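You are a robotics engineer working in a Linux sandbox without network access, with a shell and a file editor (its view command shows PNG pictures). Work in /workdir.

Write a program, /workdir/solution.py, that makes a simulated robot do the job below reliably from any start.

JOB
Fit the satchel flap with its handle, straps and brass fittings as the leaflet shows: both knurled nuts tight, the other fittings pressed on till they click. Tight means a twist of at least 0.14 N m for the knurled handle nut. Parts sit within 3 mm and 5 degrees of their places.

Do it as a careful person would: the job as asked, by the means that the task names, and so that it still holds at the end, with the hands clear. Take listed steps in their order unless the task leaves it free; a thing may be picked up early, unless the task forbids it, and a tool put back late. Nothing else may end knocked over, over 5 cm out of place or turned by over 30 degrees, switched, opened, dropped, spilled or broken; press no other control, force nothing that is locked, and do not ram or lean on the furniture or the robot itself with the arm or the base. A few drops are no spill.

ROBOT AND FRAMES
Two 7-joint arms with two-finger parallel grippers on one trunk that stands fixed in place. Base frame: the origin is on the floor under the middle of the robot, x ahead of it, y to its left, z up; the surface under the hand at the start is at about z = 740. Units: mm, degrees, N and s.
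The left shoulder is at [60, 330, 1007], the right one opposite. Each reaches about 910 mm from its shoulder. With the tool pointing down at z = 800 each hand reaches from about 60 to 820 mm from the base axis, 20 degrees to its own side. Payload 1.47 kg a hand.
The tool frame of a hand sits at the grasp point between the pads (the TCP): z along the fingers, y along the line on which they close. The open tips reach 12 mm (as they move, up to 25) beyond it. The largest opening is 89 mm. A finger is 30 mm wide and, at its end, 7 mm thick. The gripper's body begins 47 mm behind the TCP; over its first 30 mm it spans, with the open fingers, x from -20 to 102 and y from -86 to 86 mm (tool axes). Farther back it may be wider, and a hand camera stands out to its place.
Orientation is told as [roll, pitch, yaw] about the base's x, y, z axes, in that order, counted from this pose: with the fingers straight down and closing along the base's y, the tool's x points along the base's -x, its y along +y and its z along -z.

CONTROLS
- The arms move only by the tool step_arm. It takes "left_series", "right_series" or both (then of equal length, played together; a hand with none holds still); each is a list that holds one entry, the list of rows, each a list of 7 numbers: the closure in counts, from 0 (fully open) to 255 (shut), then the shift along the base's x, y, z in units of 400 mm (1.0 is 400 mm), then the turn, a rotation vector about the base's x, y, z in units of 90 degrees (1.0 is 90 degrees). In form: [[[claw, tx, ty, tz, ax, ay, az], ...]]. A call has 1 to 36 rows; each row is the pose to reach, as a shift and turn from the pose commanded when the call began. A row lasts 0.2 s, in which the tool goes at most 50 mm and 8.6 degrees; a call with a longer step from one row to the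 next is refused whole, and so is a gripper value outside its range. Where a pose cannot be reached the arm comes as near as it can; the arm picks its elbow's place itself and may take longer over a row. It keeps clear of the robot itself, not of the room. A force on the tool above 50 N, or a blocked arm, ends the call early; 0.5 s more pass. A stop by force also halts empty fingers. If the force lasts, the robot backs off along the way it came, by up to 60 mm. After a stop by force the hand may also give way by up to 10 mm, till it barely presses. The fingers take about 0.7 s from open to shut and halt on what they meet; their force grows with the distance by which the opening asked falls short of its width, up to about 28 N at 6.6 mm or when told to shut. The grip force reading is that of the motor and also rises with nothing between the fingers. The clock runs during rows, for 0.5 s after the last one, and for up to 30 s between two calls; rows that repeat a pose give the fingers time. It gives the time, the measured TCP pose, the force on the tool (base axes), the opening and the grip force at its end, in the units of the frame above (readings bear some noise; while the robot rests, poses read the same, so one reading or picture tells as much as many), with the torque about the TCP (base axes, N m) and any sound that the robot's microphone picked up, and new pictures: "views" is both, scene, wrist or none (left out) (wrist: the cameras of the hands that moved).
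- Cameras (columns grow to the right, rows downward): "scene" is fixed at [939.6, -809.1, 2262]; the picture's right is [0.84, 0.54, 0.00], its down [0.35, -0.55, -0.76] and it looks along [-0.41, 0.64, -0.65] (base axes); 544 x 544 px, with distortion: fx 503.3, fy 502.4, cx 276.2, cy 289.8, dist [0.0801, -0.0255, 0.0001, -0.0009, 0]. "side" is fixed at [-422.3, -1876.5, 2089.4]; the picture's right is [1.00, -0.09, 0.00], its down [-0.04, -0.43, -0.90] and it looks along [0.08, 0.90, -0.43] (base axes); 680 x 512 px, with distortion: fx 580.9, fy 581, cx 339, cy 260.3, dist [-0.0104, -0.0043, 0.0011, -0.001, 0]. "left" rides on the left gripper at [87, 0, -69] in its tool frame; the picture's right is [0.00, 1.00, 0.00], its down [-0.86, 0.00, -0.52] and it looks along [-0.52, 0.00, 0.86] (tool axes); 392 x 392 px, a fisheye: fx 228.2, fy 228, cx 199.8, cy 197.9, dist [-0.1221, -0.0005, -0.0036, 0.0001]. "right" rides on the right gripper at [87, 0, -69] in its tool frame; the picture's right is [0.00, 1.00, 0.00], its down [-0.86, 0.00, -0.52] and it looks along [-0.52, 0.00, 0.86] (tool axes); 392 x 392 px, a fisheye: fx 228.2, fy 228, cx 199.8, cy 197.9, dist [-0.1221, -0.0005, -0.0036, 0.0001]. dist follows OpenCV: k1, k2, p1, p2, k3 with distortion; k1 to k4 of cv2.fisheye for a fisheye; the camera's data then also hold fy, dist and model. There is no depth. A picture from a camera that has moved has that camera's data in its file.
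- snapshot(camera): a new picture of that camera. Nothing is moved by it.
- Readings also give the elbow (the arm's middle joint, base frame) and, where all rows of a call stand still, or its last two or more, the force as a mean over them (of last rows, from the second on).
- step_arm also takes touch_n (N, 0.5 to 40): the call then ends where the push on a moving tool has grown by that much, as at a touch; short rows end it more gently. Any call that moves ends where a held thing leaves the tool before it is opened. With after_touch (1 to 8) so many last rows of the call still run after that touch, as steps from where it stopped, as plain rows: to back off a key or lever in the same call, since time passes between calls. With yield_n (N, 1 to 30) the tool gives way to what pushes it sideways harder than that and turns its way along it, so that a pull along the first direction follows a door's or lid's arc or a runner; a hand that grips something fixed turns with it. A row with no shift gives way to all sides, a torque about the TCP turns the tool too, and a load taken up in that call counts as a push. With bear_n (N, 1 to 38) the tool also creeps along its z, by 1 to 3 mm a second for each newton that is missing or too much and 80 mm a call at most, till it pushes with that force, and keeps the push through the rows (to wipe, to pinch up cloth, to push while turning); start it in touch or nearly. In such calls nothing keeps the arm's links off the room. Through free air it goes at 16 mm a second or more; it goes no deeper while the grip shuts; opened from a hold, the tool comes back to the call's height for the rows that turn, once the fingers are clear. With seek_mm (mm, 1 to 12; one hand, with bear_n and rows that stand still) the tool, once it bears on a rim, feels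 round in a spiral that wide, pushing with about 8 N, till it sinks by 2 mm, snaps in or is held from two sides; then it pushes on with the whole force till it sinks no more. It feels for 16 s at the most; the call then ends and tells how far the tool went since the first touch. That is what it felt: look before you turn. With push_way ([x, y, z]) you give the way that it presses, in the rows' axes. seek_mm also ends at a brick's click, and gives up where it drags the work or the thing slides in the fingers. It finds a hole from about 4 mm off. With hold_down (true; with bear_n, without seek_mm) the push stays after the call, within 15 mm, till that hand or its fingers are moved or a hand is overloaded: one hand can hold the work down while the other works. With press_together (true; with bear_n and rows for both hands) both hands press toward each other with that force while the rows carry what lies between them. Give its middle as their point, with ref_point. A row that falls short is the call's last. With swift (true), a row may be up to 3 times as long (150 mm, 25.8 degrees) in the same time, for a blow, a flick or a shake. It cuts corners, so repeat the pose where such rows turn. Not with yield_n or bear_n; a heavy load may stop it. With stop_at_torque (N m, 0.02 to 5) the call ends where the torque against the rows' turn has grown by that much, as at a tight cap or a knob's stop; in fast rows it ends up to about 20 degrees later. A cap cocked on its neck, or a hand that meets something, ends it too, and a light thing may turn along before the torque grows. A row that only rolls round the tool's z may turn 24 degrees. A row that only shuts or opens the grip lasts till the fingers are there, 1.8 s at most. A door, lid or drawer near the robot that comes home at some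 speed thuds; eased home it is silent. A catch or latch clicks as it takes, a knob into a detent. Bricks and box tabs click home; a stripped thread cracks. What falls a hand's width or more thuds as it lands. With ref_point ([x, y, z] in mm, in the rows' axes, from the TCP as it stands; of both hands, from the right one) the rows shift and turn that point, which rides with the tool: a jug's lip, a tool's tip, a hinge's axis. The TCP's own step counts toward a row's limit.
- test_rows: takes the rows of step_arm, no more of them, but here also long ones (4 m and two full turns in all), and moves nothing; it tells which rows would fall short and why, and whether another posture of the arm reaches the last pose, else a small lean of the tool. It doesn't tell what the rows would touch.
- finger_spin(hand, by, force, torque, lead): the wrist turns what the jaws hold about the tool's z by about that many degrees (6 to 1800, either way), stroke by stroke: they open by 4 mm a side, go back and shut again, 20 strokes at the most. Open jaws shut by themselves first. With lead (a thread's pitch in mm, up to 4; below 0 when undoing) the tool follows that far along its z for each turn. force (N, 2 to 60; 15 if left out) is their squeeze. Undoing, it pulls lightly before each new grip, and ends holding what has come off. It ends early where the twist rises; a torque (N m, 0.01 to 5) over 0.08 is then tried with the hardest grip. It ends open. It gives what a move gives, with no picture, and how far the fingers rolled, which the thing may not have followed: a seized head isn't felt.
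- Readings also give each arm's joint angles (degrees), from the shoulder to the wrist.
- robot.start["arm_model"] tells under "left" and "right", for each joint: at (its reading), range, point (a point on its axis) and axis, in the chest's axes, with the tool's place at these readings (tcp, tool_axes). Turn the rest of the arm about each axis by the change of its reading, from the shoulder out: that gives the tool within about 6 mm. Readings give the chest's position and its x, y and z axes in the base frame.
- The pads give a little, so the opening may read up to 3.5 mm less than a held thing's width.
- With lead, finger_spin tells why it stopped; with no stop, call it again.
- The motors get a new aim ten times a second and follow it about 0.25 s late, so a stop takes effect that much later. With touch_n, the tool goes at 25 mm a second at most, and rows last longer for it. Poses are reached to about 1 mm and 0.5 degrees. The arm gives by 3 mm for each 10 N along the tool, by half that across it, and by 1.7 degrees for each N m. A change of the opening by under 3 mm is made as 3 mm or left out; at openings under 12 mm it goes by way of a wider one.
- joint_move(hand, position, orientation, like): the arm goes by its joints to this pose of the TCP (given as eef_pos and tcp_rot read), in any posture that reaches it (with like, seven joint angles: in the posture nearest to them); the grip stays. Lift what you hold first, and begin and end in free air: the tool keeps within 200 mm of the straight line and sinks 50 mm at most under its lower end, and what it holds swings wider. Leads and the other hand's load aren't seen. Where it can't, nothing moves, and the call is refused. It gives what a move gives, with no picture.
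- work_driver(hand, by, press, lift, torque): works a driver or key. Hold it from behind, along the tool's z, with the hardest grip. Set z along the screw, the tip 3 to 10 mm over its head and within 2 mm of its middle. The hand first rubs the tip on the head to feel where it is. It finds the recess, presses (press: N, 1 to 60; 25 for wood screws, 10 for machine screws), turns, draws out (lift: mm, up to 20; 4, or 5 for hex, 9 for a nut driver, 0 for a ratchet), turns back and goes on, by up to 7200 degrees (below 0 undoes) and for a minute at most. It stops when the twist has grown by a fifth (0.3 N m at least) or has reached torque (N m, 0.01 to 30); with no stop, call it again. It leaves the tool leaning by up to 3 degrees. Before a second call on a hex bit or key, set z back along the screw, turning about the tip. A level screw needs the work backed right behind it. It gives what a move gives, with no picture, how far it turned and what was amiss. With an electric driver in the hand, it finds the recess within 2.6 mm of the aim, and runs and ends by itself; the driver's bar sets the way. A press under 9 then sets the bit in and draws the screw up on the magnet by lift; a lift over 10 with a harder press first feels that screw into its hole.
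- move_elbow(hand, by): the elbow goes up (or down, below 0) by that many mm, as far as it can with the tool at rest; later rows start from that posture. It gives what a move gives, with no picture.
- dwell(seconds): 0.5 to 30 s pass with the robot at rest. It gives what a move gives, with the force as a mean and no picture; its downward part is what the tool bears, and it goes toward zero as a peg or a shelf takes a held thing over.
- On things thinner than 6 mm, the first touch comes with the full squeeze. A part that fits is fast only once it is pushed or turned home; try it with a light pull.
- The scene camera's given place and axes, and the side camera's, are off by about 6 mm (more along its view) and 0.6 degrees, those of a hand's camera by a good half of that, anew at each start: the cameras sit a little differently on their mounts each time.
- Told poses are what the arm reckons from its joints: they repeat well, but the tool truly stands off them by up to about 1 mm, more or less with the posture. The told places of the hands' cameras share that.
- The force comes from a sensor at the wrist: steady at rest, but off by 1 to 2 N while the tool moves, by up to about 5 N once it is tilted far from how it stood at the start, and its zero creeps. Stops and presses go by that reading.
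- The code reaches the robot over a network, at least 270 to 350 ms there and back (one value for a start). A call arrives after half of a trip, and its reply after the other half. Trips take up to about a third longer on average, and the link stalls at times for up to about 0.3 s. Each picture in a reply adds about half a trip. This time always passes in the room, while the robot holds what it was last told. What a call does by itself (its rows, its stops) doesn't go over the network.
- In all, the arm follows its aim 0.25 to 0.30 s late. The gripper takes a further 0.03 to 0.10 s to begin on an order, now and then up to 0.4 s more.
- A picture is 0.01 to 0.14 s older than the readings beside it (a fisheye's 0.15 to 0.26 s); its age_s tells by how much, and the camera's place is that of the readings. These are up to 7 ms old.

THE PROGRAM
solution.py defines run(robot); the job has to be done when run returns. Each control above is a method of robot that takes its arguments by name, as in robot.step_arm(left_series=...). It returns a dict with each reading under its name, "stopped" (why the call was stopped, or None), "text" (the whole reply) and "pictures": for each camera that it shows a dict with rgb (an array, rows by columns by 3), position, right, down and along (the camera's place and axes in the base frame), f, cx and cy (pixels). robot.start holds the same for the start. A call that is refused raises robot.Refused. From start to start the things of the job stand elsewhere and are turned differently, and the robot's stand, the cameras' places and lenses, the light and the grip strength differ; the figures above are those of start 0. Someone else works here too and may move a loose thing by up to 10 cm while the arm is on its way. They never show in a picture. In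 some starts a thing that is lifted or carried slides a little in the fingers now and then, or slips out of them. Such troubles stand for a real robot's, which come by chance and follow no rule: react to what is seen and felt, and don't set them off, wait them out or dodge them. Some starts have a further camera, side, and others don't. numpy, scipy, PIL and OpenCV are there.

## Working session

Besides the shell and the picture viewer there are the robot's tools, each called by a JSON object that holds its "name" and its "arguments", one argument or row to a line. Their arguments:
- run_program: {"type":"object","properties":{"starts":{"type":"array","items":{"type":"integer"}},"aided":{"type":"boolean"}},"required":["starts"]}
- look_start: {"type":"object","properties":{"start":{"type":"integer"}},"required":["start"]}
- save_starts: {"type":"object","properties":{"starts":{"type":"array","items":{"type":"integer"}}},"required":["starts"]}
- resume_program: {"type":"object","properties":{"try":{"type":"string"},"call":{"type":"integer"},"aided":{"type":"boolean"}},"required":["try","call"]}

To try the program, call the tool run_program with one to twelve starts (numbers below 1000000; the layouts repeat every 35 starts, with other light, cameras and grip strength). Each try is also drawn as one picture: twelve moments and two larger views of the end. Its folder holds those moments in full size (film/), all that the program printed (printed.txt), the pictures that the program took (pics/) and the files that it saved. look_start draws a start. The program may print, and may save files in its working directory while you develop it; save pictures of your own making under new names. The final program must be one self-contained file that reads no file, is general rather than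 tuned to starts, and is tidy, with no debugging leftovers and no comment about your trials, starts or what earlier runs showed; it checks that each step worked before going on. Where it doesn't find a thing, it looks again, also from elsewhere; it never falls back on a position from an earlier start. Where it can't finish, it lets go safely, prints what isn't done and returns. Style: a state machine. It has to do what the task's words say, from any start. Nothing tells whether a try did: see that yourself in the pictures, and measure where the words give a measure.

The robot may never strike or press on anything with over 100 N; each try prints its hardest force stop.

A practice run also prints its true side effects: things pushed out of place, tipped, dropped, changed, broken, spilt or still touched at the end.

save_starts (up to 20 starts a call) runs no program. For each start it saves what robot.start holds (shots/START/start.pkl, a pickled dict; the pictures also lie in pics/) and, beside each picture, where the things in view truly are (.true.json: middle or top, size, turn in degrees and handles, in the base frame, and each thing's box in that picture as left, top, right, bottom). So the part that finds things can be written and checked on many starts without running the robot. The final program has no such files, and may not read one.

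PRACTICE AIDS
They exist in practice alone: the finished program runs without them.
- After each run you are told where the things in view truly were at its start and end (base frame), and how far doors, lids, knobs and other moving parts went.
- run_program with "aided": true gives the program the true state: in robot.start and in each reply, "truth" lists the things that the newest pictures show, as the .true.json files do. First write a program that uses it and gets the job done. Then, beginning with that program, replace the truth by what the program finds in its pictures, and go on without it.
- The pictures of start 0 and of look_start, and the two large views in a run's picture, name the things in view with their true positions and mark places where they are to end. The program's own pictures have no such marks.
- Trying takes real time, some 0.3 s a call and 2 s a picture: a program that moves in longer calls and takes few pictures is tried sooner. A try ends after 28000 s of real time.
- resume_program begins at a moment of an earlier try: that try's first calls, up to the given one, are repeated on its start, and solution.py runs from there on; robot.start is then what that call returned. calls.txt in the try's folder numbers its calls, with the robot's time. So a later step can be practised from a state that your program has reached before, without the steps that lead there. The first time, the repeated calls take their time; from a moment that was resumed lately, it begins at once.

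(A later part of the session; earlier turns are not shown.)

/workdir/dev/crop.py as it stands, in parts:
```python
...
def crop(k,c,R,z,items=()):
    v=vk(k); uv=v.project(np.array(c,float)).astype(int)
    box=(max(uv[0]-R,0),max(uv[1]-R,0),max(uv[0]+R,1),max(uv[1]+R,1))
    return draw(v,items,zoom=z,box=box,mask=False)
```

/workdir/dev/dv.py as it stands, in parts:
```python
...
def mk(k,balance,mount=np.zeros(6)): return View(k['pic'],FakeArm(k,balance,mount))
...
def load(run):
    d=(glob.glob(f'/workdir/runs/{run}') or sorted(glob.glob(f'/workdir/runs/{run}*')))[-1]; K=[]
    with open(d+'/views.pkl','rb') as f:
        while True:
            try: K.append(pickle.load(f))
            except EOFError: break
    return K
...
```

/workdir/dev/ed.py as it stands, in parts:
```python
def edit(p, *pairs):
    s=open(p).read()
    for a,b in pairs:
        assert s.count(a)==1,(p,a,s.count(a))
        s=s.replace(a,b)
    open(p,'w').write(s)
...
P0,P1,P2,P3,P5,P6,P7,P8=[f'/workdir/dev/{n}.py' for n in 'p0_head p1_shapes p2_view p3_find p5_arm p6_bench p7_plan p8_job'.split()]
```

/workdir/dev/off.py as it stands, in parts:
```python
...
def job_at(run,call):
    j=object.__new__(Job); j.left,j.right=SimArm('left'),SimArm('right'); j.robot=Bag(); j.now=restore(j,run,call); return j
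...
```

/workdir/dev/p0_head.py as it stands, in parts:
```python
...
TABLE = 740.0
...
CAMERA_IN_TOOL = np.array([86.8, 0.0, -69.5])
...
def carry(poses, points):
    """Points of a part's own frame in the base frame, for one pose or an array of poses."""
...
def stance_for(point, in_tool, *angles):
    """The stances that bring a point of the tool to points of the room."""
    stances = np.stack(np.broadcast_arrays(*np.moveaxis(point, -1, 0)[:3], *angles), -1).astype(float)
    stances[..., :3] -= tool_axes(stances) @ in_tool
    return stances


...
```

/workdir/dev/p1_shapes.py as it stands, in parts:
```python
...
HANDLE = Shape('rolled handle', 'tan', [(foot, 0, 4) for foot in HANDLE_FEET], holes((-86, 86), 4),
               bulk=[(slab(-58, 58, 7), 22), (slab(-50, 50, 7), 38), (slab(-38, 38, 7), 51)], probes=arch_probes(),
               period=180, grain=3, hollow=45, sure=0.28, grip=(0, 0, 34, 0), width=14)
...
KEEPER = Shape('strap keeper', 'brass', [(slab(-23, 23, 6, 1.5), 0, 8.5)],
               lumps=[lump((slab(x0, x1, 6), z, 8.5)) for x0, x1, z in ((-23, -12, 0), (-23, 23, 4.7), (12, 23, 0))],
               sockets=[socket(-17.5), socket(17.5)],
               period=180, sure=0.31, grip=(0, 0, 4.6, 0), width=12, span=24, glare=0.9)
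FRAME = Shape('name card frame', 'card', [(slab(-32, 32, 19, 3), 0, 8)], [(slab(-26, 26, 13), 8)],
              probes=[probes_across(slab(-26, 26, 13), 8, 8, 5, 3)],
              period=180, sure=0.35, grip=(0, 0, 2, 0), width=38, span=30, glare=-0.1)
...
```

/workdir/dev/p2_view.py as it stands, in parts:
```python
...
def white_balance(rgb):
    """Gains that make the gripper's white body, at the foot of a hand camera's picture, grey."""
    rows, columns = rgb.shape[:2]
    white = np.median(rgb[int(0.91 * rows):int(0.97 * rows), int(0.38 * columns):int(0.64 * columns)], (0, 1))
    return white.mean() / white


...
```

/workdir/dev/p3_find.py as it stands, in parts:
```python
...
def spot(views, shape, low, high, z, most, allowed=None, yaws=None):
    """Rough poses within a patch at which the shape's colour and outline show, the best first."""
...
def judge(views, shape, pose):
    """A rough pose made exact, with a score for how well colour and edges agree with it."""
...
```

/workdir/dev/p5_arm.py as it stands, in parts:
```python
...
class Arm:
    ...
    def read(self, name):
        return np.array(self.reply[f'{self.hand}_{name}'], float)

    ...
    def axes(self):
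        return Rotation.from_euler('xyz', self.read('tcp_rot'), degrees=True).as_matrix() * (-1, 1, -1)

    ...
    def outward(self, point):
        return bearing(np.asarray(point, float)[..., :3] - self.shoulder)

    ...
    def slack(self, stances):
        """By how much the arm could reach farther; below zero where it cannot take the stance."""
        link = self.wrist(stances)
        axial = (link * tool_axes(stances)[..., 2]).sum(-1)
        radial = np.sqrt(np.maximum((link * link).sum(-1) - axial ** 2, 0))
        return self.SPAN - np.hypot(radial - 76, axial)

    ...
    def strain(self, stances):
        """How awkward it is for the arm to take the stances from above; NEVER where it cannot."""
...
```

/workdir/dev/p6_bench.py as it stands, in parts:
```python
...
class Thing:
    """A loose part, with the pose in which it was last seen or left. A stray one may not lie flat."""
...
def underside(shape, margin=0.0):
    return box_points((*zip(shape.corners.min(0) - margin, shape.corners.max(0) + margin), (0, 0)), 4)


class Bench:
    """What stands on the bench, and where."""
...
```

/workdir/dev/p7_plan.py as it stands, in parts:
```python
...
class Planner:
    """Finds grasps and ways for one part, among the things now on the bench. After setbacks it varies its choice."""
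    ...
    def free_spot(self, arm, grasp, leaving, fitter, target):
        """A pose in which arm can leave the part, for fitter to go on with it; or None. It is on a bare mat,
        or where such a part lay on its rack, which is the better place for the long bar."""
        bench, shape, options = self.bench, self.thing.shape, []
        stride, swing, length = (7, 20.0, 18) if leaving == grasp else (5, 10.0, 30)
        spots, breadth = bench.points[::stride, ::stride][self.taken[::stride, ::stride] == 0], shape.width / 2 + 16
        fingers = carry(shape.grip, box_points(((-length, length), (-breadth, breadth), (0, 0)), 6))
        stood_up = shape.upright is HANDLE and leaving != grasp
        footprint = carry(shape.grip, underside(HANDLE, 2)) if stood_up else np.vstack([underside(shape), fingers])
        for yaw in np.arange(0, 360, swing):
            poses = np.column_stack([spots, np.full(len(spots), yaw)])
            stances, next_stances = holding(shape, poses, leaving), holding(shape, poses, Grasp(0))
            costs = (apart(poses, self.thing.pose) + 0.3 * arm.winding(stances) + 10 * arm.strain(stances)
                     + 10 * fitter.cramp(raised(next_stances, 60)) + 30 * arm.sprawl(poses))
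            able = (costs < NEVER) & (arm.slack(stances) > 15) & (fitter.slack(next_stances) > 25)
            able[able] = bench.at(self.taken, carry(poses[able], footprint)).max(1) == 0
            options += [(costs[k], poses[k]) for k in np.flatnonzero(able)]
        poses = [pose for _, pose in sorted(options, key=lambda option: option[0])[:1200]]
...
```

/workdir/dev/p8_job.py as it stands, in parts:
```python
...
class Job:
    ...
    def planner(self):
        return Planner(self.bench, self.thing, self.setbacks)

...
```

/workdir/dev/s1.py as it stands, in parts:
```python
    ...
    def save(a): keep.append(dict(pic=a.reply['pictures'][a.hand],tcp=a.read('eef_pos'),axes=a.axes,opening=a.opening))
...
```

View /tmp/a.png

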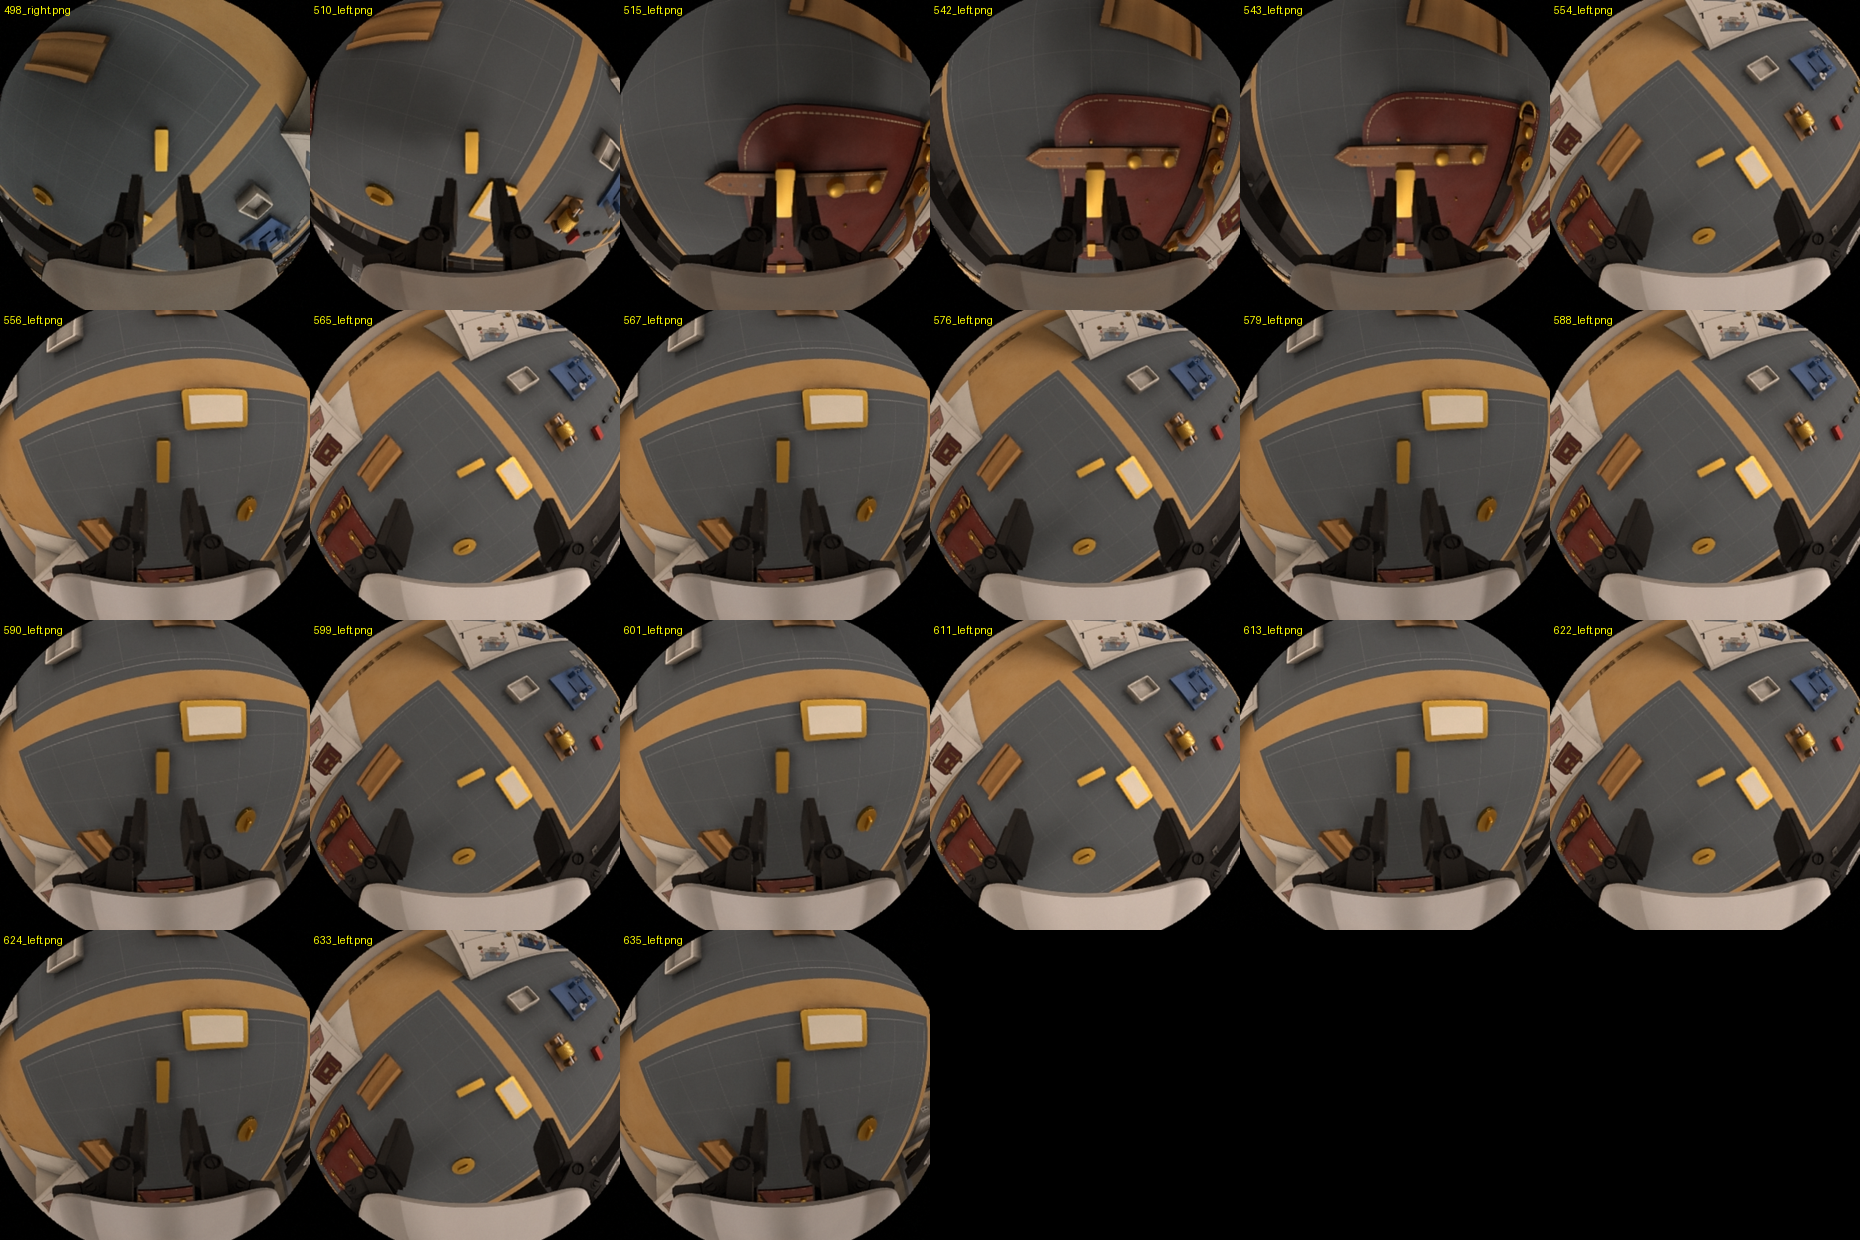

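```bash
cd /workdir; sed -n 1,150p dev/p5_arm.py; cat dev/off.py; cat dev/ed.py
```

```text
# ---------------------------------------------------------------- the arms

class Arm:
    """One arm with its gripper and camera. It keeps track of the pose last commanded."""
    SPAN = 643.0        # greatest distance from the shoulder to the wrist
    SPRING = 0.2        # how far the hand gives outward for each newton that it presses down with
    SWING = 164.0       # greatest angle between the camera's side and the way out from the shoulder

    def __init__(self, robot, hand):
        self.robot, self.hand, self.reply = robot, hand, robot.start
        self.side = -1 if hand == 'left' else 1
        self.shoulder = np.array(robot.start['chest position']) + (60, -330 * self.side, 0)
        self.hub = np.array([540.0, -200 * self.side, 1030, 15 * self.side, 0, 0])
        self.parking = np.array([520.0, 400, 1030, 9, 0, 0] if hand == 'left' else [330.0, -640, 1060, -49, 0, 0])
        self.closure, self.mount, self.stuck = 0.0, np.zeros(6), False
        self.latched = False        # whether a part was heard to click home, and not to pop off again
        self.most_cramp = 80.0      # how much nearer the hand may come than is good for the elbow
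        self.balance = None         # the camera's colour gains, first told from its first picture of the bench
        self.take_stock()

    def read(self, name):
        return np.array(self.reply[f'{self.hand}_{name}'], float)

    @property
    def axes(self):
        return Rotation.from_euler('xyz', self.read('tcp_rot'), degrees=True).as_matrix() * (-1, 1, -1)

    @property
    def stance(self):
        _, y, z = self.axes.T
        ahead = unit(np.cross(UP, y))
        return self.unwound(np.r_[self.read('eef_pos'), bearing(ahead), np.degrees(np.arcsin([z @ ahead, -y[2]]))])

    @property
    def opening(self):
        return float(self.read('gripper_width'))

    def take_stock(self):
        self.aim, self.aim_axes, self.samples = self.read('eef_pos'), self.axes, 1

    def outward(self, point):
        return bearing(np.asarray(point, float)[..., :3] - self.shoulder)

    def unwound(self, stance):
        """The same stance, its facing counted so that the wrist need not pass its limit."""
        stance = np.array(stance, float)
        stance[..., 3] = self.outward(stance) + wrap(stance[..., 3] - self.outward(stance))
        return stance

    def wrist(self, stances):
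        """The wrist's places, counted from the shoulder."""
        return np.asarray(stances)[..., :3] - 247 * tool_axes(stances)[..., 2] - self.shoulder

    def slack(self, stances):
        """By how much the arm could reach farther; below zero where it cannot take the stance."""
        link = self.wrist(stances)
        axial = (link * tool_axes(stances)[..., 2]).sum(-1)
        radial = np.sqrt(np.maximum((link * link).sum(-1) - axial ** 2, 0))
        return self.SPAN - np.hypot(radial - 76, axial)

    def cramp(self, stances):
        """By how much the hand is nearer than where the elbow begins to stick out behind the robot's flank."""
        link = self.wrist(stances)
        fold = np.interp(-self.side * bearing(link), (-30, 0, 25), (415, 460, 505))
        return np.clip(fold - np.hypot(apart(link, (0, 0)) + 51, link[..., 2] - 293), 0, None)

    def sprawl(self, points):
        """By what angle the arm swings farther out to its side than leaves the elbow over free floor."""
        return np.clip(-self.side * self.outward(points) - 22, 0, None)

    def winding(self, stances):
        return np.abs(wrap(stances[..., 3] - self.outward(stances)))

    def bend(self, stances):
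        """By what angle the fingers point below the forearm's line. Near zero the wrist swings wildly."""
        link, span = self.wrist(stances), self.SPAN - np.maximum(self.slack(stances), 0)
        dip = 0.21 - np.arcsin(unit(link)[..., 2]) + np.arccos(np.clip((span ** 2 + 30221) / (690 * span), -1, 1))
        below = -heading(bearing(link)) * np.sin(dip)[..., None] - UP * np.cos(dip)[..., None]
        return np.degrees(np.arcsin((tool_axes(stances)[..., 2] * below).sum(-1)))

    def strain(self, stances):
        """How awkward it is for the arm to take the stances from above; NEVER where it cannot."""
        above, bend, winding = drawn_back(stances, 60), self.bend(stances), self.winding(stances)
        slack, cramp = np.minimum(self.slack(stances) - 3, self.slack(above)), self.cramp(above)
        able = (slack > 1) & (cramp < self.most_cramp) & (winding < self.SWING)
        able &= bend > np.where(np.abs(stances[..., 4:]).max(-1) > 56, 10, -15)
        strain = np.clip(12 - slack, 0, None) + 0.3 * cramp + 1.2 * np.clip(22 - bend, 0, None) + (winding / 80) ** 4
        return np.where(able, strain, NEVER)

    def within_reach(self, stances, spare=1.0, cramp=np.inf, bend=-np.inf):
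        """The stances, moved toward the shoulder or away from it as far as it takes to reach them,
        and leaning less where the wrist would be bent by less than given."""
        stances = np.array(stances, float)
        for _ in range(4):
            lean = np.linalg.norm(stances[..., 4:], axis=-1) + 1e-9
            stances[..., 4:] *= np.clip(1 - 0.5 * (bend - self.bend(stances)) / lean, 0, 1)[..., None]
            shift = np.minimum(self.slack(stances) - spare, 0) + np.maximum(self.cramp(stances) - cramp, 0)
            stances[..., :3] += heading(self.outward(stances)) * shift[..., None]
        return stances

    def spread(self, stances, step, swing=8.0):
        """The way through the stances, cut into steps no longer than given."""
        stances, way = self.unwound(stances), []
        for a, b in zip(stances, stances[1:]):
            count = max(np.linalg.norm((b - a)[:3]) / step, np.linalg.norm((b - a)[3:]) / swing, 1)
            way.append(np.linspace(a, b, int(np.ceil(count)) + 1)[1:])
        return np.vstack(way)

    def rows_to(self, stances):
        return np.hstack([stances[:, :3] - self.aim, rotvec_of(tool_axes(stances) @ self.aim_axes.T)])

    def series(self, rows):
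        rows = [[self.closure] + [float(v) for v in np.r_[row[:3] / 400, row[3:] / 90]] for row in rows]
        return {self.hand + '_series': [rows]}

    def send(self, rows, **options):
        """Plays rows of shifts and turns from the commanded pose; tells why they were stopped, if so."""
        self.reply = self.robot.step_arm(**self.series(rows), **options)
        self.aim, self.aim_axes = self.aim + rows[-1][:3], turn(rows[-1][3:]) @ self.aim_axes
        miss = self.read('eef_pos') - self.aim
        if self.reply['stopped'] or 'bear_n' in options or np.linalg.norm(miss) > 4:
            self.take_stock()
        elif np.linalg.norm(self.read('ft_force')) < 2.5 and np.abs(rows[-1]).max() > 1.5:
            self.samples += 1
            self.aim = self.aim + miss / self.samples
            self.aim_axes = turn(rotvec_of(self.axes @ self.aim_axes.T) / self.samples) @ self.aim_axes
        for sound in re.findall('snap|click|pop', ' '.join(re.findall('^heard.*', self.reply['text'], re.M))):
            self.latched = sound != 'pop'
        if 'something outside' in (self.reply['stopped'] or ''):
            self.most_cramp, self.stuck = max(min(self.most_cramp, self.cramp(self.stance)) - 30, 10), True
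        if 'left the tool' in (self.reply['stopped'] or ''):
            raise Trouble('the part slipped out of the fingers')
        return self.reply['stopped']

    def follow(self, stances, step=40.0, swing=8.0, rest=0, **options):
        """Goes through the stances; tells why it was stopped on the way, if so."""
        way = self.spread(np.vstack([self.stance, stances]), step, swing)
        way = np.vstack([way] + [way[-1:]] * rest)
        parts = np.array_split(way, int(np.ceil(len(way) / min(170 // swing, 36))))
        for part in parts:
            asked = {name: value for name, value in options.items() if name != 'views' or part is parts[-1]}
            if self.send(self.rows_to(part), **asked):
                break
        return self.reply['stopped']

    def can_follow(self, stances):
        """Asks the robot whether the way through the stances would get to its end."""
        way = stances[np.linspace(0, len(stances) - 1, 12).round().astype(int)]
exec(open('/workdir/dev/dv.py').read())
import io
SHAPES={(s.name,s.tip):s for s in LARGEST_FIRST+TIPPED+(FLAP,LEAFLET)}
src=open('/workdir/dev/z_dev.py').read(); exec(src[src.index('def restore'):src.index('def wrap_state')])
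class SimArm(Arm):
    stance=None; opening=30.
    def __init__(s,hand): s.hand=hand
class Bag: pass
def job_at(run,call):
    j=object.__new__(Job); j.left,j.right=SimArm('left'),SimArm('right'); j.robot=Bag(); j.now=restore(j,run,call); return j
def chart_im(b,extra=None):
    h=np.maximum(b.heights(0),b.slopes); im=np.dstack([np.clip(h*6,0,255)]*3); im[...,2]+=90*b.mat*(h<=0); im[...,0]+=60*(b.inside<0)*(h<=0)
    if extra is not None: im[...,1]+=70*extra
    return np.ascontiguousarray(np.clip(im,0,255).astype(np.uint8))
def edit(p, *pairs):
    s=open(p).read()
    for a,b in pairs:
        assert s.count(a)==1,(p,a,s.count(a))
        s=s.replace(a,b)
    open(p,'w').write(s)
def between(p,a,b,new):
    s=open(p).read(); i=s.index(a); j=s.index(b,i) if b else len(s); open(p,'w').write(s[:i]+new+s[j:])
P0,P1,P2,P3,P5,P6,P7,P8=[f'/workdir/dev/{n}.py' for n in 'p0_head p1_shapes p2_view p3_find p5_arm p6_bench p7_plan p8_job'.split()]
```

```bash
cd /workdir; grep -n -A14 'def stance_for\|def tool_axes\|def drawn_back\|def raised\|def underside' dev/p*.py | cut -c1-170; grep -n 'lumps' dev/p*.py | cut -c1-190; grep -n 'APPROACH.*keeper\|PICK.*keeper\|ALIGN.*keeper' runs/065_start61/log.txt
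```

```text
dev/p0_head.py:87:def tool_axes(stances):
dev/p0_head.py-88-    """The tool's x, y and z axes, as columns."""
dev/p0_head.py-89-    stances = np.asarray(stances, float)
dev/p0_head.py-90-    ahead, pitch, roll = heading(stances[..., 3]), np.radians(stances[..., 4:5]), np.radians(stances[..., 5:6])
dev/p0_head.py-91-    up = UP * np.cos(roll) + np.cross(ahead, UP) * np.sin(roll)
dev/p0_head.py-92-    x, z = ahead * np.cos(pitch) + up * np.sin(pitch), ahead * np.sin(pitch) - up * np.cos(pitch)
dev/p0_head.py-93-    return np.stack([x, np.cross(z, x), z], -1)
dev/p0_head.py-94-
dev/p0_head.py-95-
dev/p0_head.py-96-def riding(stances, in_tool):
dev/p0_head.py-97-    """Points of the tool's own frame in the base frame, for each of the stances."""
dev/p0_head.py-98-    return stances[:, None, :3] + in_tool @ np.swapaxes(tool_axes(stances), 1, 2)
dev/p0_head.py-99-
dev/p0_head.py-100-
dev/p0_head.py:101:def stance_for(point, in_tool, *angles):
dev/p0_head.py-102-    """The stances that bring a point of the tool to points of the room."""
dev/p0_head.py-103-    stances = np.stack(np.broadcast_arrays(*np.moveaxis(point, -1, 0)[:3], *angles), -1).astype(float)
dev/p0_head.py-104-    stances[..., :3] -= tool_axes(stances) @ in_tool
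dev/p0_head.py-105-    return stances
dev/p0_head.py-106-
dev/p0_head.py-107-
dev/p0_head.py:108:def drawn_back(stances, by):
dev/p0_head.py-109-    stances = np.array(stances, float)
dev/p0_head.py-110-    stances[..., :3] -= by * tool_axes(stances)[..., 2]
dev/p0_head.py-111-    return stances
dev/p0_head.py-112-
dev/p0_head.py-113-
dev/p0_head.py:114:def raised(stance, by):
dev/p0_head.py-115-    return stance + np.asarray(by)[..., None] * (np.arange(np.shape(stance)[-1]) == 2)
--
dev/p6_bench.py:24:def underside(shape, margin=0.0):
dev/p6_bench.py-25-    return box_points((*zip(shape.corners.min(0) - margin, shape.corners.max(0) + margin), (0, 0)), 4)
dev/p6_bench.py-26-
dev/p6_bench.py-27-
dev/p6_bench.py-28-class Bench:
dev/p6_bench.py-29-    """What stands on the bench, and where."""
dev/p6_bench.py-30-    CELL = 2.0
dev/p6_bench.py-31-    CLUTTER = 45.0      # height allowed for what is seen but not known
dev/p6_bench.py-32-    FLOOR = 20.0        # height that an empty hand allows everywhere for low things that may have been moved
dev/p6_bench.py-33-    ON_FLAP = 7.0       # height at which parts that have strayed onto the flap are looked for
dev/p6_bench.py-34-
dev/p6_bench.py-35-    def __init__(self, flap):
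dev/p6_bench.py-36-        self.flap, self.leaflets = flap, []
dev/p6_bench.py-37-        self.loose, self.fitted, self.suspects, self.homes = [], [], [], []
dev/p6_bench.py-38-        self.low, self.high = flap[:2] - (400, 720), flap[:2] + (420, 520)
dev/p1_shapes.py:61:    colour ends, its lumps (convex bodies) its silhouette, and sure the score from which a match counts.
dev/p1_shapes.py:67:    def __init__(self, name, colour, prisms, marks=(), bulk=(), probes=(), lumps=(), sockets=(), dome=None, period=360,
dev/p1_shapes.py:70:        self.name, self.colour, self.lumps, self.sockets, self.dome = name, colour, lumps, sockets, dome
dev/p1_shapes.py:126:    lumps = [points @ turn((tip, 0, 0)) for points in upright.lumps]
dev/p1_shapes.py:127:    solid = np.vstack(lumps)
dev/p1_shapes.py:131:                 lumps=[points - origin for points in lumps], upright=upright, tip=tip,
dev/p1_shapes.py:182:            lumps=[lump((oval(9.3, 9.3), 0, 16))], period=0, hollow=6, sure=0.36, grip=(0, 0, 4, 0), width=18.6)
dev/p1_shapes.py:184:            lumps=[lump(*((oval(r, r), z) for r, z in ((6.6, 0), (7.1, 7), (6.2, 8.3), (4.2, 9.2), (1, 9.7))))],
dev/p1_shapes.py:187:               lumps=[lump((slab(x0, x1, 6), z, 8.5)) for x0, x1, z in ((-23, -12, 0), (-23, 23, 4.7), (12, 23, 0))],
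dev/p3_find.py:143:    for points in shape.lumps:
dev/p6_bench.py:155:        return [match for posture in postures(shape)[:1 if shape.lumps else None]
dev/p6_bench.py:160:        before, shape = thing.pose, thing.shape.upright if thing.shape.lumps else thing.shape
dev/p7_plan.py:67:        fit = thing.stray and thing.shape.lumps and not self.perched and arm.strain(stances).max() < NEVER
dev/p7_plan.py:156:        direct, doubtful = self.direct(arms[0], target), self.perched or self.thing.stray and self.thing.shape.lumps
dev/p8_job.py:312:        return thing.shape.tip and thing.shape.lumps or self.bench.recognise(view, thing)
dev/p8_job.py:372:        thing.stray = bool(move.ferry != move.grasp or shape.tip or thing.stray and shape.lumps)
369:APPROACH call 401 t 948 real 1889 strap keeper
373:PICK call 403 t 954 real 1894 strap keeper
377:APPROACH call 410 t 968 real 1914 strap keeper
381:PICK call 412 t 974 real 1918 strap keeper
383:ALIGN call 414 t 979 real 1925 strap keeper
402:APPROACH call 427 t 1003 real 1989 strap keeper
407:APPROACH call 433 t 1019 real 2005 strap keeper
411:PICK call 438 t 1032 real 2017 strap keeper
415:APPROACH call 445 t 1047 real 2031 strap keeper
419:PICK call 450 t 1060 real 2047 strap keeper
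421:ALIGN call 452 t 1066 real 2050 strap keeper
```

```bash
cd /workdir; cat runs/068_start4026/pics/567_left.json | head -c 900; echo; cat dev/dv.py; sed -n 1,70p dev/p2_view.py; sed -n 28,185p dev/p6_bench.py
```

```text
{"position": [593.9, -178.5, 899.1], "right": [-0.9855, 0.1695, -0.0036], "down": [0.1431, 0.8433, 0.5182], "along": [0.0909, 0.5102, -0.8552], "f": 228.2, "cx": 199.8, "cy": 197.9, "fy": 228.0, "dist": [-0.1221, -0.0005, -0.0036, 0.0001], "model": "fisheye", "age_s": 0.154}
import sys; sys.path.insert(0,"/workdir/dev")
import glob,json,pickle,time
import numpy as np
from PIL import Image
np.set_printoptions(suppress=True,linewidth=170,precision=2)
exec(''.join(open(f).read() for f in sorted(glob.glob('/workdir/dev/p[0-9]_*.py'))))
def note(*a): pass
class FakeArm:
    def __init__(s,k,balance,mount):
        s.k=k; s.axes=k['axes']; s.opening=k['opening']; s.balance=balance; s.mount=np.array(mount,float)
        x=s.axes[:,0]; s.stance=np.r_[k['tcp'],bearing(x),np.degrees(np.arcsin(x[2])),0]
    def read(s,n): return s.k['tcp']
def mk(k,balance,mount=np.zeros(6)): return View(k['pic'],FakeArm(k,balance,mount))
def survey(run):
    K=pickle.load(open(f'/workdir/runs/{run}/survey.pkl','rb')); b=white_balance(K[0]['pic']['rgb'])
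    return [mk(k,b) for k in K[2:]]
def draw(v,items,zoom=4,box=None,gain=1.3,mask=True):
    im=np.clip(v.rgb*gain,0,255)
    if mask: im[v.clear==0]+=np.array([0,30,60])
    im=cv2.resize(np.clip(im,0,255).astype(np.uint8),None,fx=zoom,fy=zoom,interpolation=cv2.INTER_CUBIC)
    al=[]
    for sh,pose in items:
        P=sh.edges(local(pose,v.eye))[0] if sh.rims else sh.probes[:,:2].reshape(-1,3)
        uv=(v.project(carry(pose,P))+.5)*zoom-.5; al.append(uv)
        for u in uv: cv2.circle(im,(int(round(u[0]*8)),int(round(u[1]*8))),6,(0,255,255),-1,cv2.LINE_AA,3)
    if isinstance(box,str):
        al=np.vstack(al); a=np.clip(al.min(0)-8*zoom,0,None).astype(int); b=(al.max(0)+8*zoom).astype(int); im=im[a[1]:b[1],a[0]:b[0]]
    elif box is not None: im=im[box[1]*zoom:box[3]*zoom,box[0]*zoom:box[2]*zoom]
    return im
def sheet(ims,width=1900,out='/tmp/a.png'):
    rows=[[]];w=0
    for i in ims:
        if i.size==0: continue
        if i.shape[1]>width: i=i[:,:width]
        if w+i.shape[1]>width: rows.append([]);w=0
        rows[-1].append(i);w+=i.shape[1]+3
    o=[]
    for r in rows:
        H=max(i.shape[0] for i in r); a=np.hstack([np.pad(i,((0,H-i.shape[0]+3),(0,3),(0,0))) for i in r]); o.append(a)
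    W=max(a.shape[1] for a in o)
    Image.fromarray(np.vstack([np.pad(a,((0,0),(0,W-a.shape[1]),(0,0))) for a in o])).save(out)
def load(run):
    d=(glob.glob(f'/workdir/runs/{run}') or sorted(glob.glob(f'/workdir/runs/{run}*')))[-1]; K=[]
    with open(d+'/views.pkl','rb') as f:
        while True:
            try: K.append(pickle.load(f))
            except EOFError: break
    return K
def vk(k,mount=None): return mk(k,k['balance'],k['mount'] if mount is None else mount)
SH={s.name:s for s in LARGEST_FIRST}


# ---------------------------------------------------------------- pictures

def tip_reach(opening):
    """How far the fingertips stand beyond the TCP."""
    return np.interp(opening, (0, 14, 26, 38, 50, 70, 89), (24.6, 25.0, 24.6, 23.8, 22.2, 18.0, 11.5))


def box_points(box, spacing):
    counts = [int(np.ceil(abs(b - a) / spacing)) + 1 for a, b in box]
    return np.array(list(itertools.product(*(np.linspace(a, b, n) for (a, b), n in zip(box, counts)))))


def finger_boxes(opening):
    """Boxes, in the tool's axes, around the fingertips, the fingers and their links."""
    tip, half = tip_reach(opening), opening / 2
    return [((-x, x), (side * max(half - inner, 0), side * (half + outer)), z) for side in (-1, 1)
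            for x, inner, outer, z in ((15, 0, 7.5, (tip - 14, tip)), (15, 0, 15, (tip - 42, tip - 14)),
                                       (19, 2, 38, (-47, tip - 42)))]


def white_balance(rgb):
    """Gains that make the gripper's white body, at the foot of a hand camera's picture, grey."""
    rows, columns = rgb.shape[:2]
    white = np.median(rgb[int(0.91 * rows):int(0.97 * rows), int(0.38 * columns):int(0.64 * columns)], (0, 1))
    return white.mean() / white


def mat_balance(view, flap):
    """Further gains that give the mat round the flap its true, slightly blue grey."""
    ring = carry(flap, STITCHES[0] + 20 * np.cross(STITCHES[1], UP))
    tone = np.log(view.at(view.rgb, ring)[view.sees(ring)] + 6)
    errors = np.vstack([MAT_TINT - tone + tone[:, 1:2], np.zeros(3)])
    return np.exp(np.median(errors[np.linalg.norm(errors, axis=1) < 0.3], 0))


def ramp(value, zero, one):
    return np.clip((value - zero) / (one - zero), 0, 1)


def sample(image, uv, mode=cv2.INTER_LINEAR):
    count = uv.size // 2
    flat = np.zeros((count // 256 + 1, 256, 2), np.float32)
    flat.reshape(-1, 2)[:count] = uv.reshape(-1, 2)
    values = cv2.remap(image, flat, None, mode)
    return values.reshape((-1,) + image.shape[2:])[:count].reshape(uv.shape[:-1] + image.shape[2:])


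class View:
    """One picture of a hand camera."""
    ZOOM = 3

    def __init__(self, picture, arm):
        u, _, v = np.linalg.svd(np.array([picture['right'], picture['down'], picture['along']], float))
        self.told_axes, self.told_eye = u @ v, arm.read('eef_pos') + arm.axes @ CAMERA_IN_TOOL
        self.focus = np.array([picture['f'], picture['fy']], np.float32)
        self.middle = np.array([picture['cx'], picture['cy']], np.float32)
        self.dist = [float(k) for k in picture['dist']]
        self.raw = picture['rgb']
        self.remount(arm.mount)
        self.clear = np.zeros(self.raw.shape[:2], np.uint8)
        cv2.circle(self.clear, tuple(int(c) for c in self.middle), int(0.87 * self.focus[0]), 1, -1)
        self.clear[int(0.82 * len(self.clear)):] = 0
        for box in finger_boxes(arm.opening):
            self.hide(arm.read('eef_pos') + box_points(box, 10) @ arm.axes.T)
        self.clear = cv2.erode(self.clear, np.ones((3, 3), np.uint8))
        self.rebalance(arm.balance)

    def rebalance(self, balance):
class Bench:
    """What stands on the bench, and where."""
    CELL = 2.0
    CLUTTER = 45.0      # height allowed for what is seen but not known
    FLOOR = 20.0        # height that an empty hand allows everywhere for low things that may have been moved
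    ON_FLAP = 7.0       # height at which parts that have strayed onto the flap are looked for

    def __init__(self, flap):
        self.flap, self.leaflets = flap, []
        self.loose, self.fitted, self.suspects, self.homes = [], [], [], []
        self.low, self.high = flap[:2] - (400, 720), flap[:2] + (420, 520)
        self.points = grid(self.low, self.high, self.CELL, TABLE)
        self.slopes = self.clutter = self.inside = np.zeros(self.points.shape[:2], np.float32)
        self.mat = np.zeros(self.points.shape[:2], bool)

    def at(self, chart, points):
        cells = np.rint((points[..., :2] - self.low) / self.CELL).astype(int)
        return chart[np.clip(cells[..., 0], 0, chart.shape[0] - 1), np.clip(cells[..., 1], 0, chart.shape[1] - 1)]

    @property
    def racks(self):
        """Shapes and poses of the racks, told from the strips that first lay on them."""
        loads = {shape: [home.pose for home in self.homes if home.shape in strips and home.pose[2] > TABLE + 10]
                 for shape, strips in RACKS.items()}
        return [(shape, np.r_[np.mean(poses, 0)[:2], TABLE, poses[0][3]]) for shape, poses in loads.items() if poses]

    def pose_of(self, place):
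        return compose(self.flap, np.array(place.pose, float))

    def standing(self, without=None):
        """Shapes and poses of all the known things but the leaflets."""
        return ([(FLAP, self.flap)] + self.racks + [(place.shape, self.pose_of(place)) for place in self.fitted]
                + [(thing.shape, thing.pose) for thing in self.loose if thing is not without])

    def heights(self, margin, without=None):
        """A chart of heights above the table, everything widened by margin."""
        chart = self.clutter * self.CLUTTER
        tops = [(pose[2] + high - TABLE, carry(pose, level(outline)))
                for shape, pose in self.standing(without) for outline, high in shape.bulk]
        for high, outline in sorted(tops, key=lambda top: top[0]):
            cells = np.rint((outline[:, 1::-1] - self.low[::-1]) / self.CELL * 8).astype(np.int32)
            cv2.fillPoly(chart, [cells], float(high), shift=3)
        return cv2.dilate(chart, disc(margin / self.CELL))

    def headroom(self, chart, stances, in_tool):
        """For each stance, how far points that ride with the tool stay above a chart."""
        points = riding(stances, in_tool)
        return (points[..., 2] - TABLE - self.at(chart, points)).min(1)

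    def leaflet_gap(self, stances, in_tool):
        """For each stance, how far points that ride with the tool stay before the leaflets' faces, or beside them."""
        inner = np.array([local(leaflet, riding(stances, in_tool)) for leaflet in self.leaflets])
        before = inner @ np.cross(on_leaflet(0, 1), (0, 1, 0))
        return np.maximum(before, np.abs(inner[..., 1]) - LEAFLET_SIZE[0] / 2).min((0, 2))

    def shade(self, view):
        """Leaves the leaflets, and what they hide, out of a picture."""
        across, up = np.linspace(-214, 214, 11), np.linspace(-2, LEAFLET_SIZE[1] + 4, 9)
        for leaflet in self.leaflets:
            face = carry(leaflet, on_leaflet(across[:, None], up))
            for i, j in np.ndindex(len(across) - 1, len(up) - 1):
                view.hide(face[i:i + 2, j:j + 2].reshape(-1, 3))
        return view

    def find_leaflets(self, views):
        poses = spot(views, LEAFLET, self.flap[:2] + (0, -1000), self.flap[:2] + (340, 250), TABLE, 4,
                     yaws=np.arange(-24, 25, 2.0))
        self.leaflets = [pose for pose in poses if colour_scores(views, LEAFLET, pose[None])[0] > 0.8]
        self.slopes = np.full(self.slopes.shape, -100.0, np.float32)
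        for leaflet in self.leaflets:
            depth = local(leaflet, self.points)[..., 0]
            face = np.minimum((depth + 12) * np.tan(np.radians(LEAFLET_SLOPE)), LEAFLET.height + 10)
            self.slopes = np.maximum(self.slopes, np.where(LEAFLET.covers(leaflet, self.points, 12), face, -100))

    def find_top(self, views):
        """Charts the distance from the bench's front edge, and its bare mats; tells where other things show."""
        wood = top_view(views, 'wood', self.points)[..., 0] > 0.5
        grey, light = cv2.split(top_view(views, 'mat', self.points))
        front = median_filter(wood.argmax(0), 401, mode='reflect')
        self.inside = self.CELL * (np.arange(len(wood))[:, None] - front)
        self.mat = (grey > 0.5) & (self.inside > 0)
        self.mat &= np.abs(light - np.median(light[self.mat])) < 0.4
        return ~self.mat & ~wood & (self.inside > 8) & np.any([view.sees(self.points) for view in views], 0)

    def unfitted(self, view, colour):
        """A picture without the fitted parts of a colour, which could be taken for loose ones."""
        view = copy.copy(view)
        view.clear = view.clear.copy()
        for place in self.fitted:
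            for outline, high in place.shape.bulk if place.shape.colour == colour else ():
                wider = level(outline + 2.5 * unit(outline - outline.mean(0)))
                view.hide(carry(self.pose_of(place), np.vstack([wider, wider + high * UP])))
        return view

    def may_lie(self, shape, points):
        """Whether a part may lie at these points of the table's, the flap's or the racks' height."""
        rise = points[..., 2] - TABLE
        racked = not self.homes or np.any([rack.covers(pose, points, 12) for rack, pose in self.racks], 0)
        borne = np.where(rise == self.ON_FLAP, FLAP.covers(self.flap, points, 5),
                         ~FLAP.covers(self.flap, points, -5) & ((rise == 0) | (rise == RACK_HEIGHT) & racked))
        return borne & (self.at(self.inside, points) > 0.25 * shape.radius - 9)

    def search(self, views, shape, low, high, most):
        """Matches for this shape within a patch of the bench, doubtful ones too."""
        views = [self.unfitted(view, shape.colour) for view in views]
        patches = [(low, high, TABLE + rise) for rise in (0, RACK_HEIGHT)[:1 + (shape in RACKED)]]
        patches.append((np.maximum(low[:2], self.flap[:2] - 180), np.minimum(high[:2], self.flap[:2] + 180),
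                        TABLE + self.ON_FLAP))
        found = [judge(views, shape, pose) for patch in patches if (patch[1] - patch[0])[:2].min() > 20
                 for pose in spot(views, shape, *patch, most, functools.partial(self.may_lie, shape))]
        return [Thing(shape, pose, score) for score, pose in found if score > 0.7 * shape.sure]

    def credit(self, views, match):
        """How far a match is to be believed."""
        shape, pose = match.shape, match.pose
        seen = np.any([view.sees(carry(pose, shape.probes[:, 0])) for view in views], 0).mean()
        racked = pose[2] > TABLE + 10 and (not self.homes or any(rack.covers(at, pose) for rack, at in self.racks))
        return match.score * seen + 0.08 * racked - 0.2 * any(apart(pose, suspect) < 25 for suspect in self.suspects)

    def clashes(self, match, without=None):
        """Whether a match lies within another part. A clear one may have fallen onto the frame or the lock."""
        bearers = (FRAME, LOCK) if match.score > match.shape.sure + 0.06 else ()
        return any(thing.shape.covers(thing.pose, match.pose, 3)
                   for thing in self.loose if thing is not without and thing.shape not in bearers)

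    def candidates(self, views, shape, low, high, most):
        """Matches in all the postures that need a model of their own; a tipped brass part passes for an upright one."""
        return [match for posture in postures(shape)[:1 if shape.lumps else None]
                for match in self.search(views, posture, low, high, most)]

    def recognise(self, view, thing, reach=200):
        """Takes a part's pose from a picture, where it was or within reach of there; tells whether it showed."""
        before, shape = thing.pose, thing.shape.upright if thing.shape.lumps else thing.shape
        score, pose = judge([self.unfitted(view, shape.colour)], shape, before)
        found = [Thing(shape, pose, score)] if self.may_lie(shape, before[:3]) or not thing.stray else []
        if score < shape.sure + 0.2 or thing.stray:
            found += self.candidates([view], shape, before - 140, before + 140, 10)
        found = [match for match in found
                 if match.score > shape.sure and apart(match.pose, before) < reach and not self.clashes(match, thing)]
        note('  seen', [(match.shape.tip, match.pose.round().tolist(), round(match.score, 2)) for match in found[:5]] if len(found) > 1 else '')
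        if found:
            match = max(found, key=functools.partial(self.credit, [view]))
            thing.shape, thing.pose, period = match.shape, match.pose, match.shape.period
            thing.pose[3] = before[3] + (wrap(match.pose[3] - before[3], period) if period else 0)
            thing.stray |= thing.pose[2] == TABLE + self.ON_FLAP
        return bool(found)

    def find_parts(self, views, places):
        """Lists the parts for these places afresh, and charts what else lies about."""
        strange, self.loose = self.find_top(views), []
        for shape in LARGEST_FIRST:
            wanted = sum(place.shape is shape for place in places)
            found = self.candidates(views, shape, self.low + 60, self.high - 60, 3 + 5 * wanted) if wanted else []
            for match in sorted(found, key=functools.partial(self.credit, views), reverse=True):
                if wanted and not self.clashes(match):
                    match.stray = min((apart(match.pose, home.pose) for home in self.homes), default=0) > 8
                    self.loose.append(match)
                    wanted -= 1
```

```bash
cd /workdir; cat > /tmp/k1.py <<'E'
exec(open('/workdir/dev/off.py').read())
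import re
def pic(run,name,opening):
    p=json.load(open(f'/workdir/runs/{run}/pics/{name}.json')); p['rgb']=np.array(Image.open(f'/workdir/runs/{run}/pics/{name}.png').convert('RGB'))
    C=np.array([p['right'],p['down'],p['along']]).T
    T=np.array([[0,1,0],[-0.857,0,-0.515],[-0.515,0,0.857]]).T
    u,_,v=np.linalg.svd(C@T.T); axes=u@v
    k=dict(pic=p,axes=axes,opening=opening,tcp=np.array(p['position'])-axes@CAMERA_IN_TOOL)
    return mk(k,white_balance(p['rgb'])),k
j=job_at('065_start61',414)
for name in ('556_left','567_left','624_left'):
    v,k=pic('068_start4026',name,24)
    print(k['tcp'])
    r={}
    for sh in (KEEPER,FRAME):
        r[sh]=max((judge([v],sh,p) for p in spot([v],sh,k['tcp'][:2]-140,k['tcp'][:2]+140,TABLE,4)),key=lambda m:m[0])[1]; print(sh.name,r[sh])
    b=Bench(np.array([645,294,740,269.])); b.mat[:]=True; th=Thing(KEEPER,r[KEEPER]); th.stray=True; b.loose=[th,Thing(FRAME,r[FRAME])]
    pl=Planner(b,th); print('perched',pl.perched)
    st=stance_for(np.r_[th.pose[:2],TABLE+46],(0,0,0),j.left.outward(th.pose)+np.array([-110,0,110]),0,0); print('strain',j.left.strain(st),j.left.slack(st))
E
python3 /tmp/k1.py
```

```text
[608.25 -92.81 829.15]
strap keeper [603.82 -92.31 740.    80.14]
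name card frame [ 546.22 -139.31  740.     -2.73]
perched True
strain [3.57 0.   3.57] [29.86 29.86 29.86]
[608.9  -92.75 829.92]
strap keeper [604.92 -92.19 740.    79.85]
name card frame [ 546.67 -139.24  740.    177.24]
perched False
strain [3.57 0.   3.57] [29.07 29.07 29.07]
[609.65 -93.17 829.54]
strap keeper [605.37 -92.81 740.    79.75]
name card frame [ 546.59 -139.11  740.    177.2 ]
perched False
strain [3.57 0.   3.57] [28.34 28.34 28.34]
```

```bash
cd /workdir; python3 - <<'E'
exec(open('/workdir/dev/ed.py').read())
edit(P7,("""        stood_up = shape.upright is HANDLE and leaving != grasp
        footprint = carry(shape.grip, underside(HANDLE, 2)) if stood_up else np.vstack([underside(shape), fingers])
""","""        footprint = np.vstack([underside(shape, 8 if self.thing.stray and shape.lumps else 0), fingers])
        if shape.upright is HANDLE and leaving != grasp:
            footprint = carry(shape.grip, underside(HANDLE, 2))
"""))
edit(P8,("return Planner(self.bench, self.thing, self.setbacks)","return Planner(self.bench, self.thing, self.setbacks + self.ferries // 4)"))
E
cat > /tmp/k2.py <<'E'
from PIL import Image
import numpy as np
ims=[np.array(Image.open(f'/workdir/runs/068_start4026/pics/{n}_left.png').convert('RGB').crop((140,150,260,300)).resize((480,600),Image.BICUBIC)) for n in (510,515,542,482)]
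Image.fromarray(np.hstack(ims)).save('/tmp/a.png')
E
python3 /tmp/k2.py; sed -n 455,470p runs/068_start4026/calls.txt | tr '\n' ';'; sed -n 185,200p dev/p1_shapes.py; grep -n -A32 '^def fit_edges' dev/p3_find.py
```

```text
455 1052.7 s joint_move;456 1054.4 s joint_move;457 1054.8 s test_rows;458 1059.6 s step_arm;459 1063.5 s step_arm;460 1064.7 s step_arm;461 1065.9 s test_rows;462 1070.4 s step_arm;463 1074.7 s step_arm;464 1076.0 s step_arm;465 1077.7 s step_arm;466 1078.7 s step_arm;467 1080.6 s step_arm;468 1081.7 s step_arm;469 1083.2 s step_arm;470 1084.3 s step_arm;            sockets=[socket(0)], period=0, sure=0.3, grip=(0, 0, 1.5, 0), width=14, glare=0.8)
KEEPER = Shape('strap keeper', 'brass', [(slab(-23, 23, 6, 1.5), 0, 8.5)],
               lumps=[lump((slab(x0, x1, 6), z, 8.5)) for x0, x1, z in ((-23, -12, 0), (-23, 23, 4.7), (12, 23, 0))],
               sockets=[socket(-17.5), socket(17.5)],
               period=180, sure=0.31, grip=(0, 0, 4.6, 0), width=12, span=24, glare=0.9)
FRAME = Shape('name card frame', 'card', [(slab(-32, 32, 19, 3), 0, 8)], [(slab(-26, 26, 13), 8)],
              probes=[probes_across(slab(-26, 26, 13), 8, 8, 5, 3)],
              period=180, sure=0.35, grip=(0, 0, 2, 0), width=38, span=30, glare=-0.1)
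LOCK = Shape('oval turn lock', 'brass', [(oval(22, 15), 0, 7)], bulk=[(slab(-11, 11, 3), 18)],
             period=180, sure=0.34, grip=(0, 0, 2, 0), width=30, glare=1.0)
ARCH = np.array([[-61, -19], [-47, -19], [-39, -2], [-20, 11], [20, 11], [39, -2], [47, -19], [61, -19],
                 [51, 6], [24, 25], [-24, 25], [-51, 6.0]])
TIPPED = (tipped(NUT, 90, grip=(0, 0, 3, 90), width=18.6),
          tipped(NUT, 180, period=0, grip=(0, 0, 3, 0), width=18.6),
          tipped(CAP, 90, grip=(0, -1.5, 1.5, 90), width=14),
          tipped(CAP, 180, period=0, grip=(0, 0, 2, 0), width=14),
89:def fit_edges(views, shape, pose, reach):
90-    """The pose within reach (x, y, z, yaw, in its own axes) at which the edges fit best, and their score."""
91-    pose, score = np.array(pose, float), 0.0
92-    reach = np.array(reach, float) * (1, 1, 1, shape.period > 0)
93-    step = np.array([1.0, 1.0, 1.0, np.degrees(1.0 / shape.radius)])
94-    for blur, shrink in ((1.2, 1.0), (0.6, 0.4), (0.6, 0.16), (0.6, 0.06)):
95-        counts = np.ceil(reach / (step * shrink) - 1e-6).astype(int)
96-        moves = np.array(list(itertools.product(*(range(-n, n + 1) for n in counts)))) * step * shrink
97-        poses = np.column_stack([carry(pose, moves[:, :3]), pose[3] + moves[:, 3]])
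98-        scores = edge_scores(views, shape, poses, blur, pose)
99-        pose, score = poses[scores.argmax()], scores.max()
100-        reach = np.minimum(reach, 1.2 * step * shrink)
101-    return pose, score
102-
103-
104-def best_views(views, point):
105-    merits = np.array([view.merit(point[:3]) for view in views])
106-    return [views[k] for k in np.argsort(-merits)[:2] if merits[k] >= 0.7 * merits.max()]
107-
108-
109-def coverage(view, shape, pose):
110-    """The share of the part's top that has its colour."""
111-    points = carry(pose, shape.probes[:, 0])
112-    seen = view.sees(points)
113-    return view.at(view.colours[shape.colour], points)[seen, 0].sum() / max(seen.sum(), 1)
114-
115-
116-def spill(view, shape, pose):
117-    """The share of a band around a brass part that is brass too, as it is around a piece of something larger."""
118-    points, tangents, _, high = shape.rims[0]
119-    band = carry(pose, points + 7 * np.cross(tangents, UP) + high / 2 * UP)
120-    seen = view.sees(band)
121-    return (shape.colour == 'brass') * view.at(view.colours['brass'], band)[seen, 0].sum() / max(seen.sum(), 1)
```

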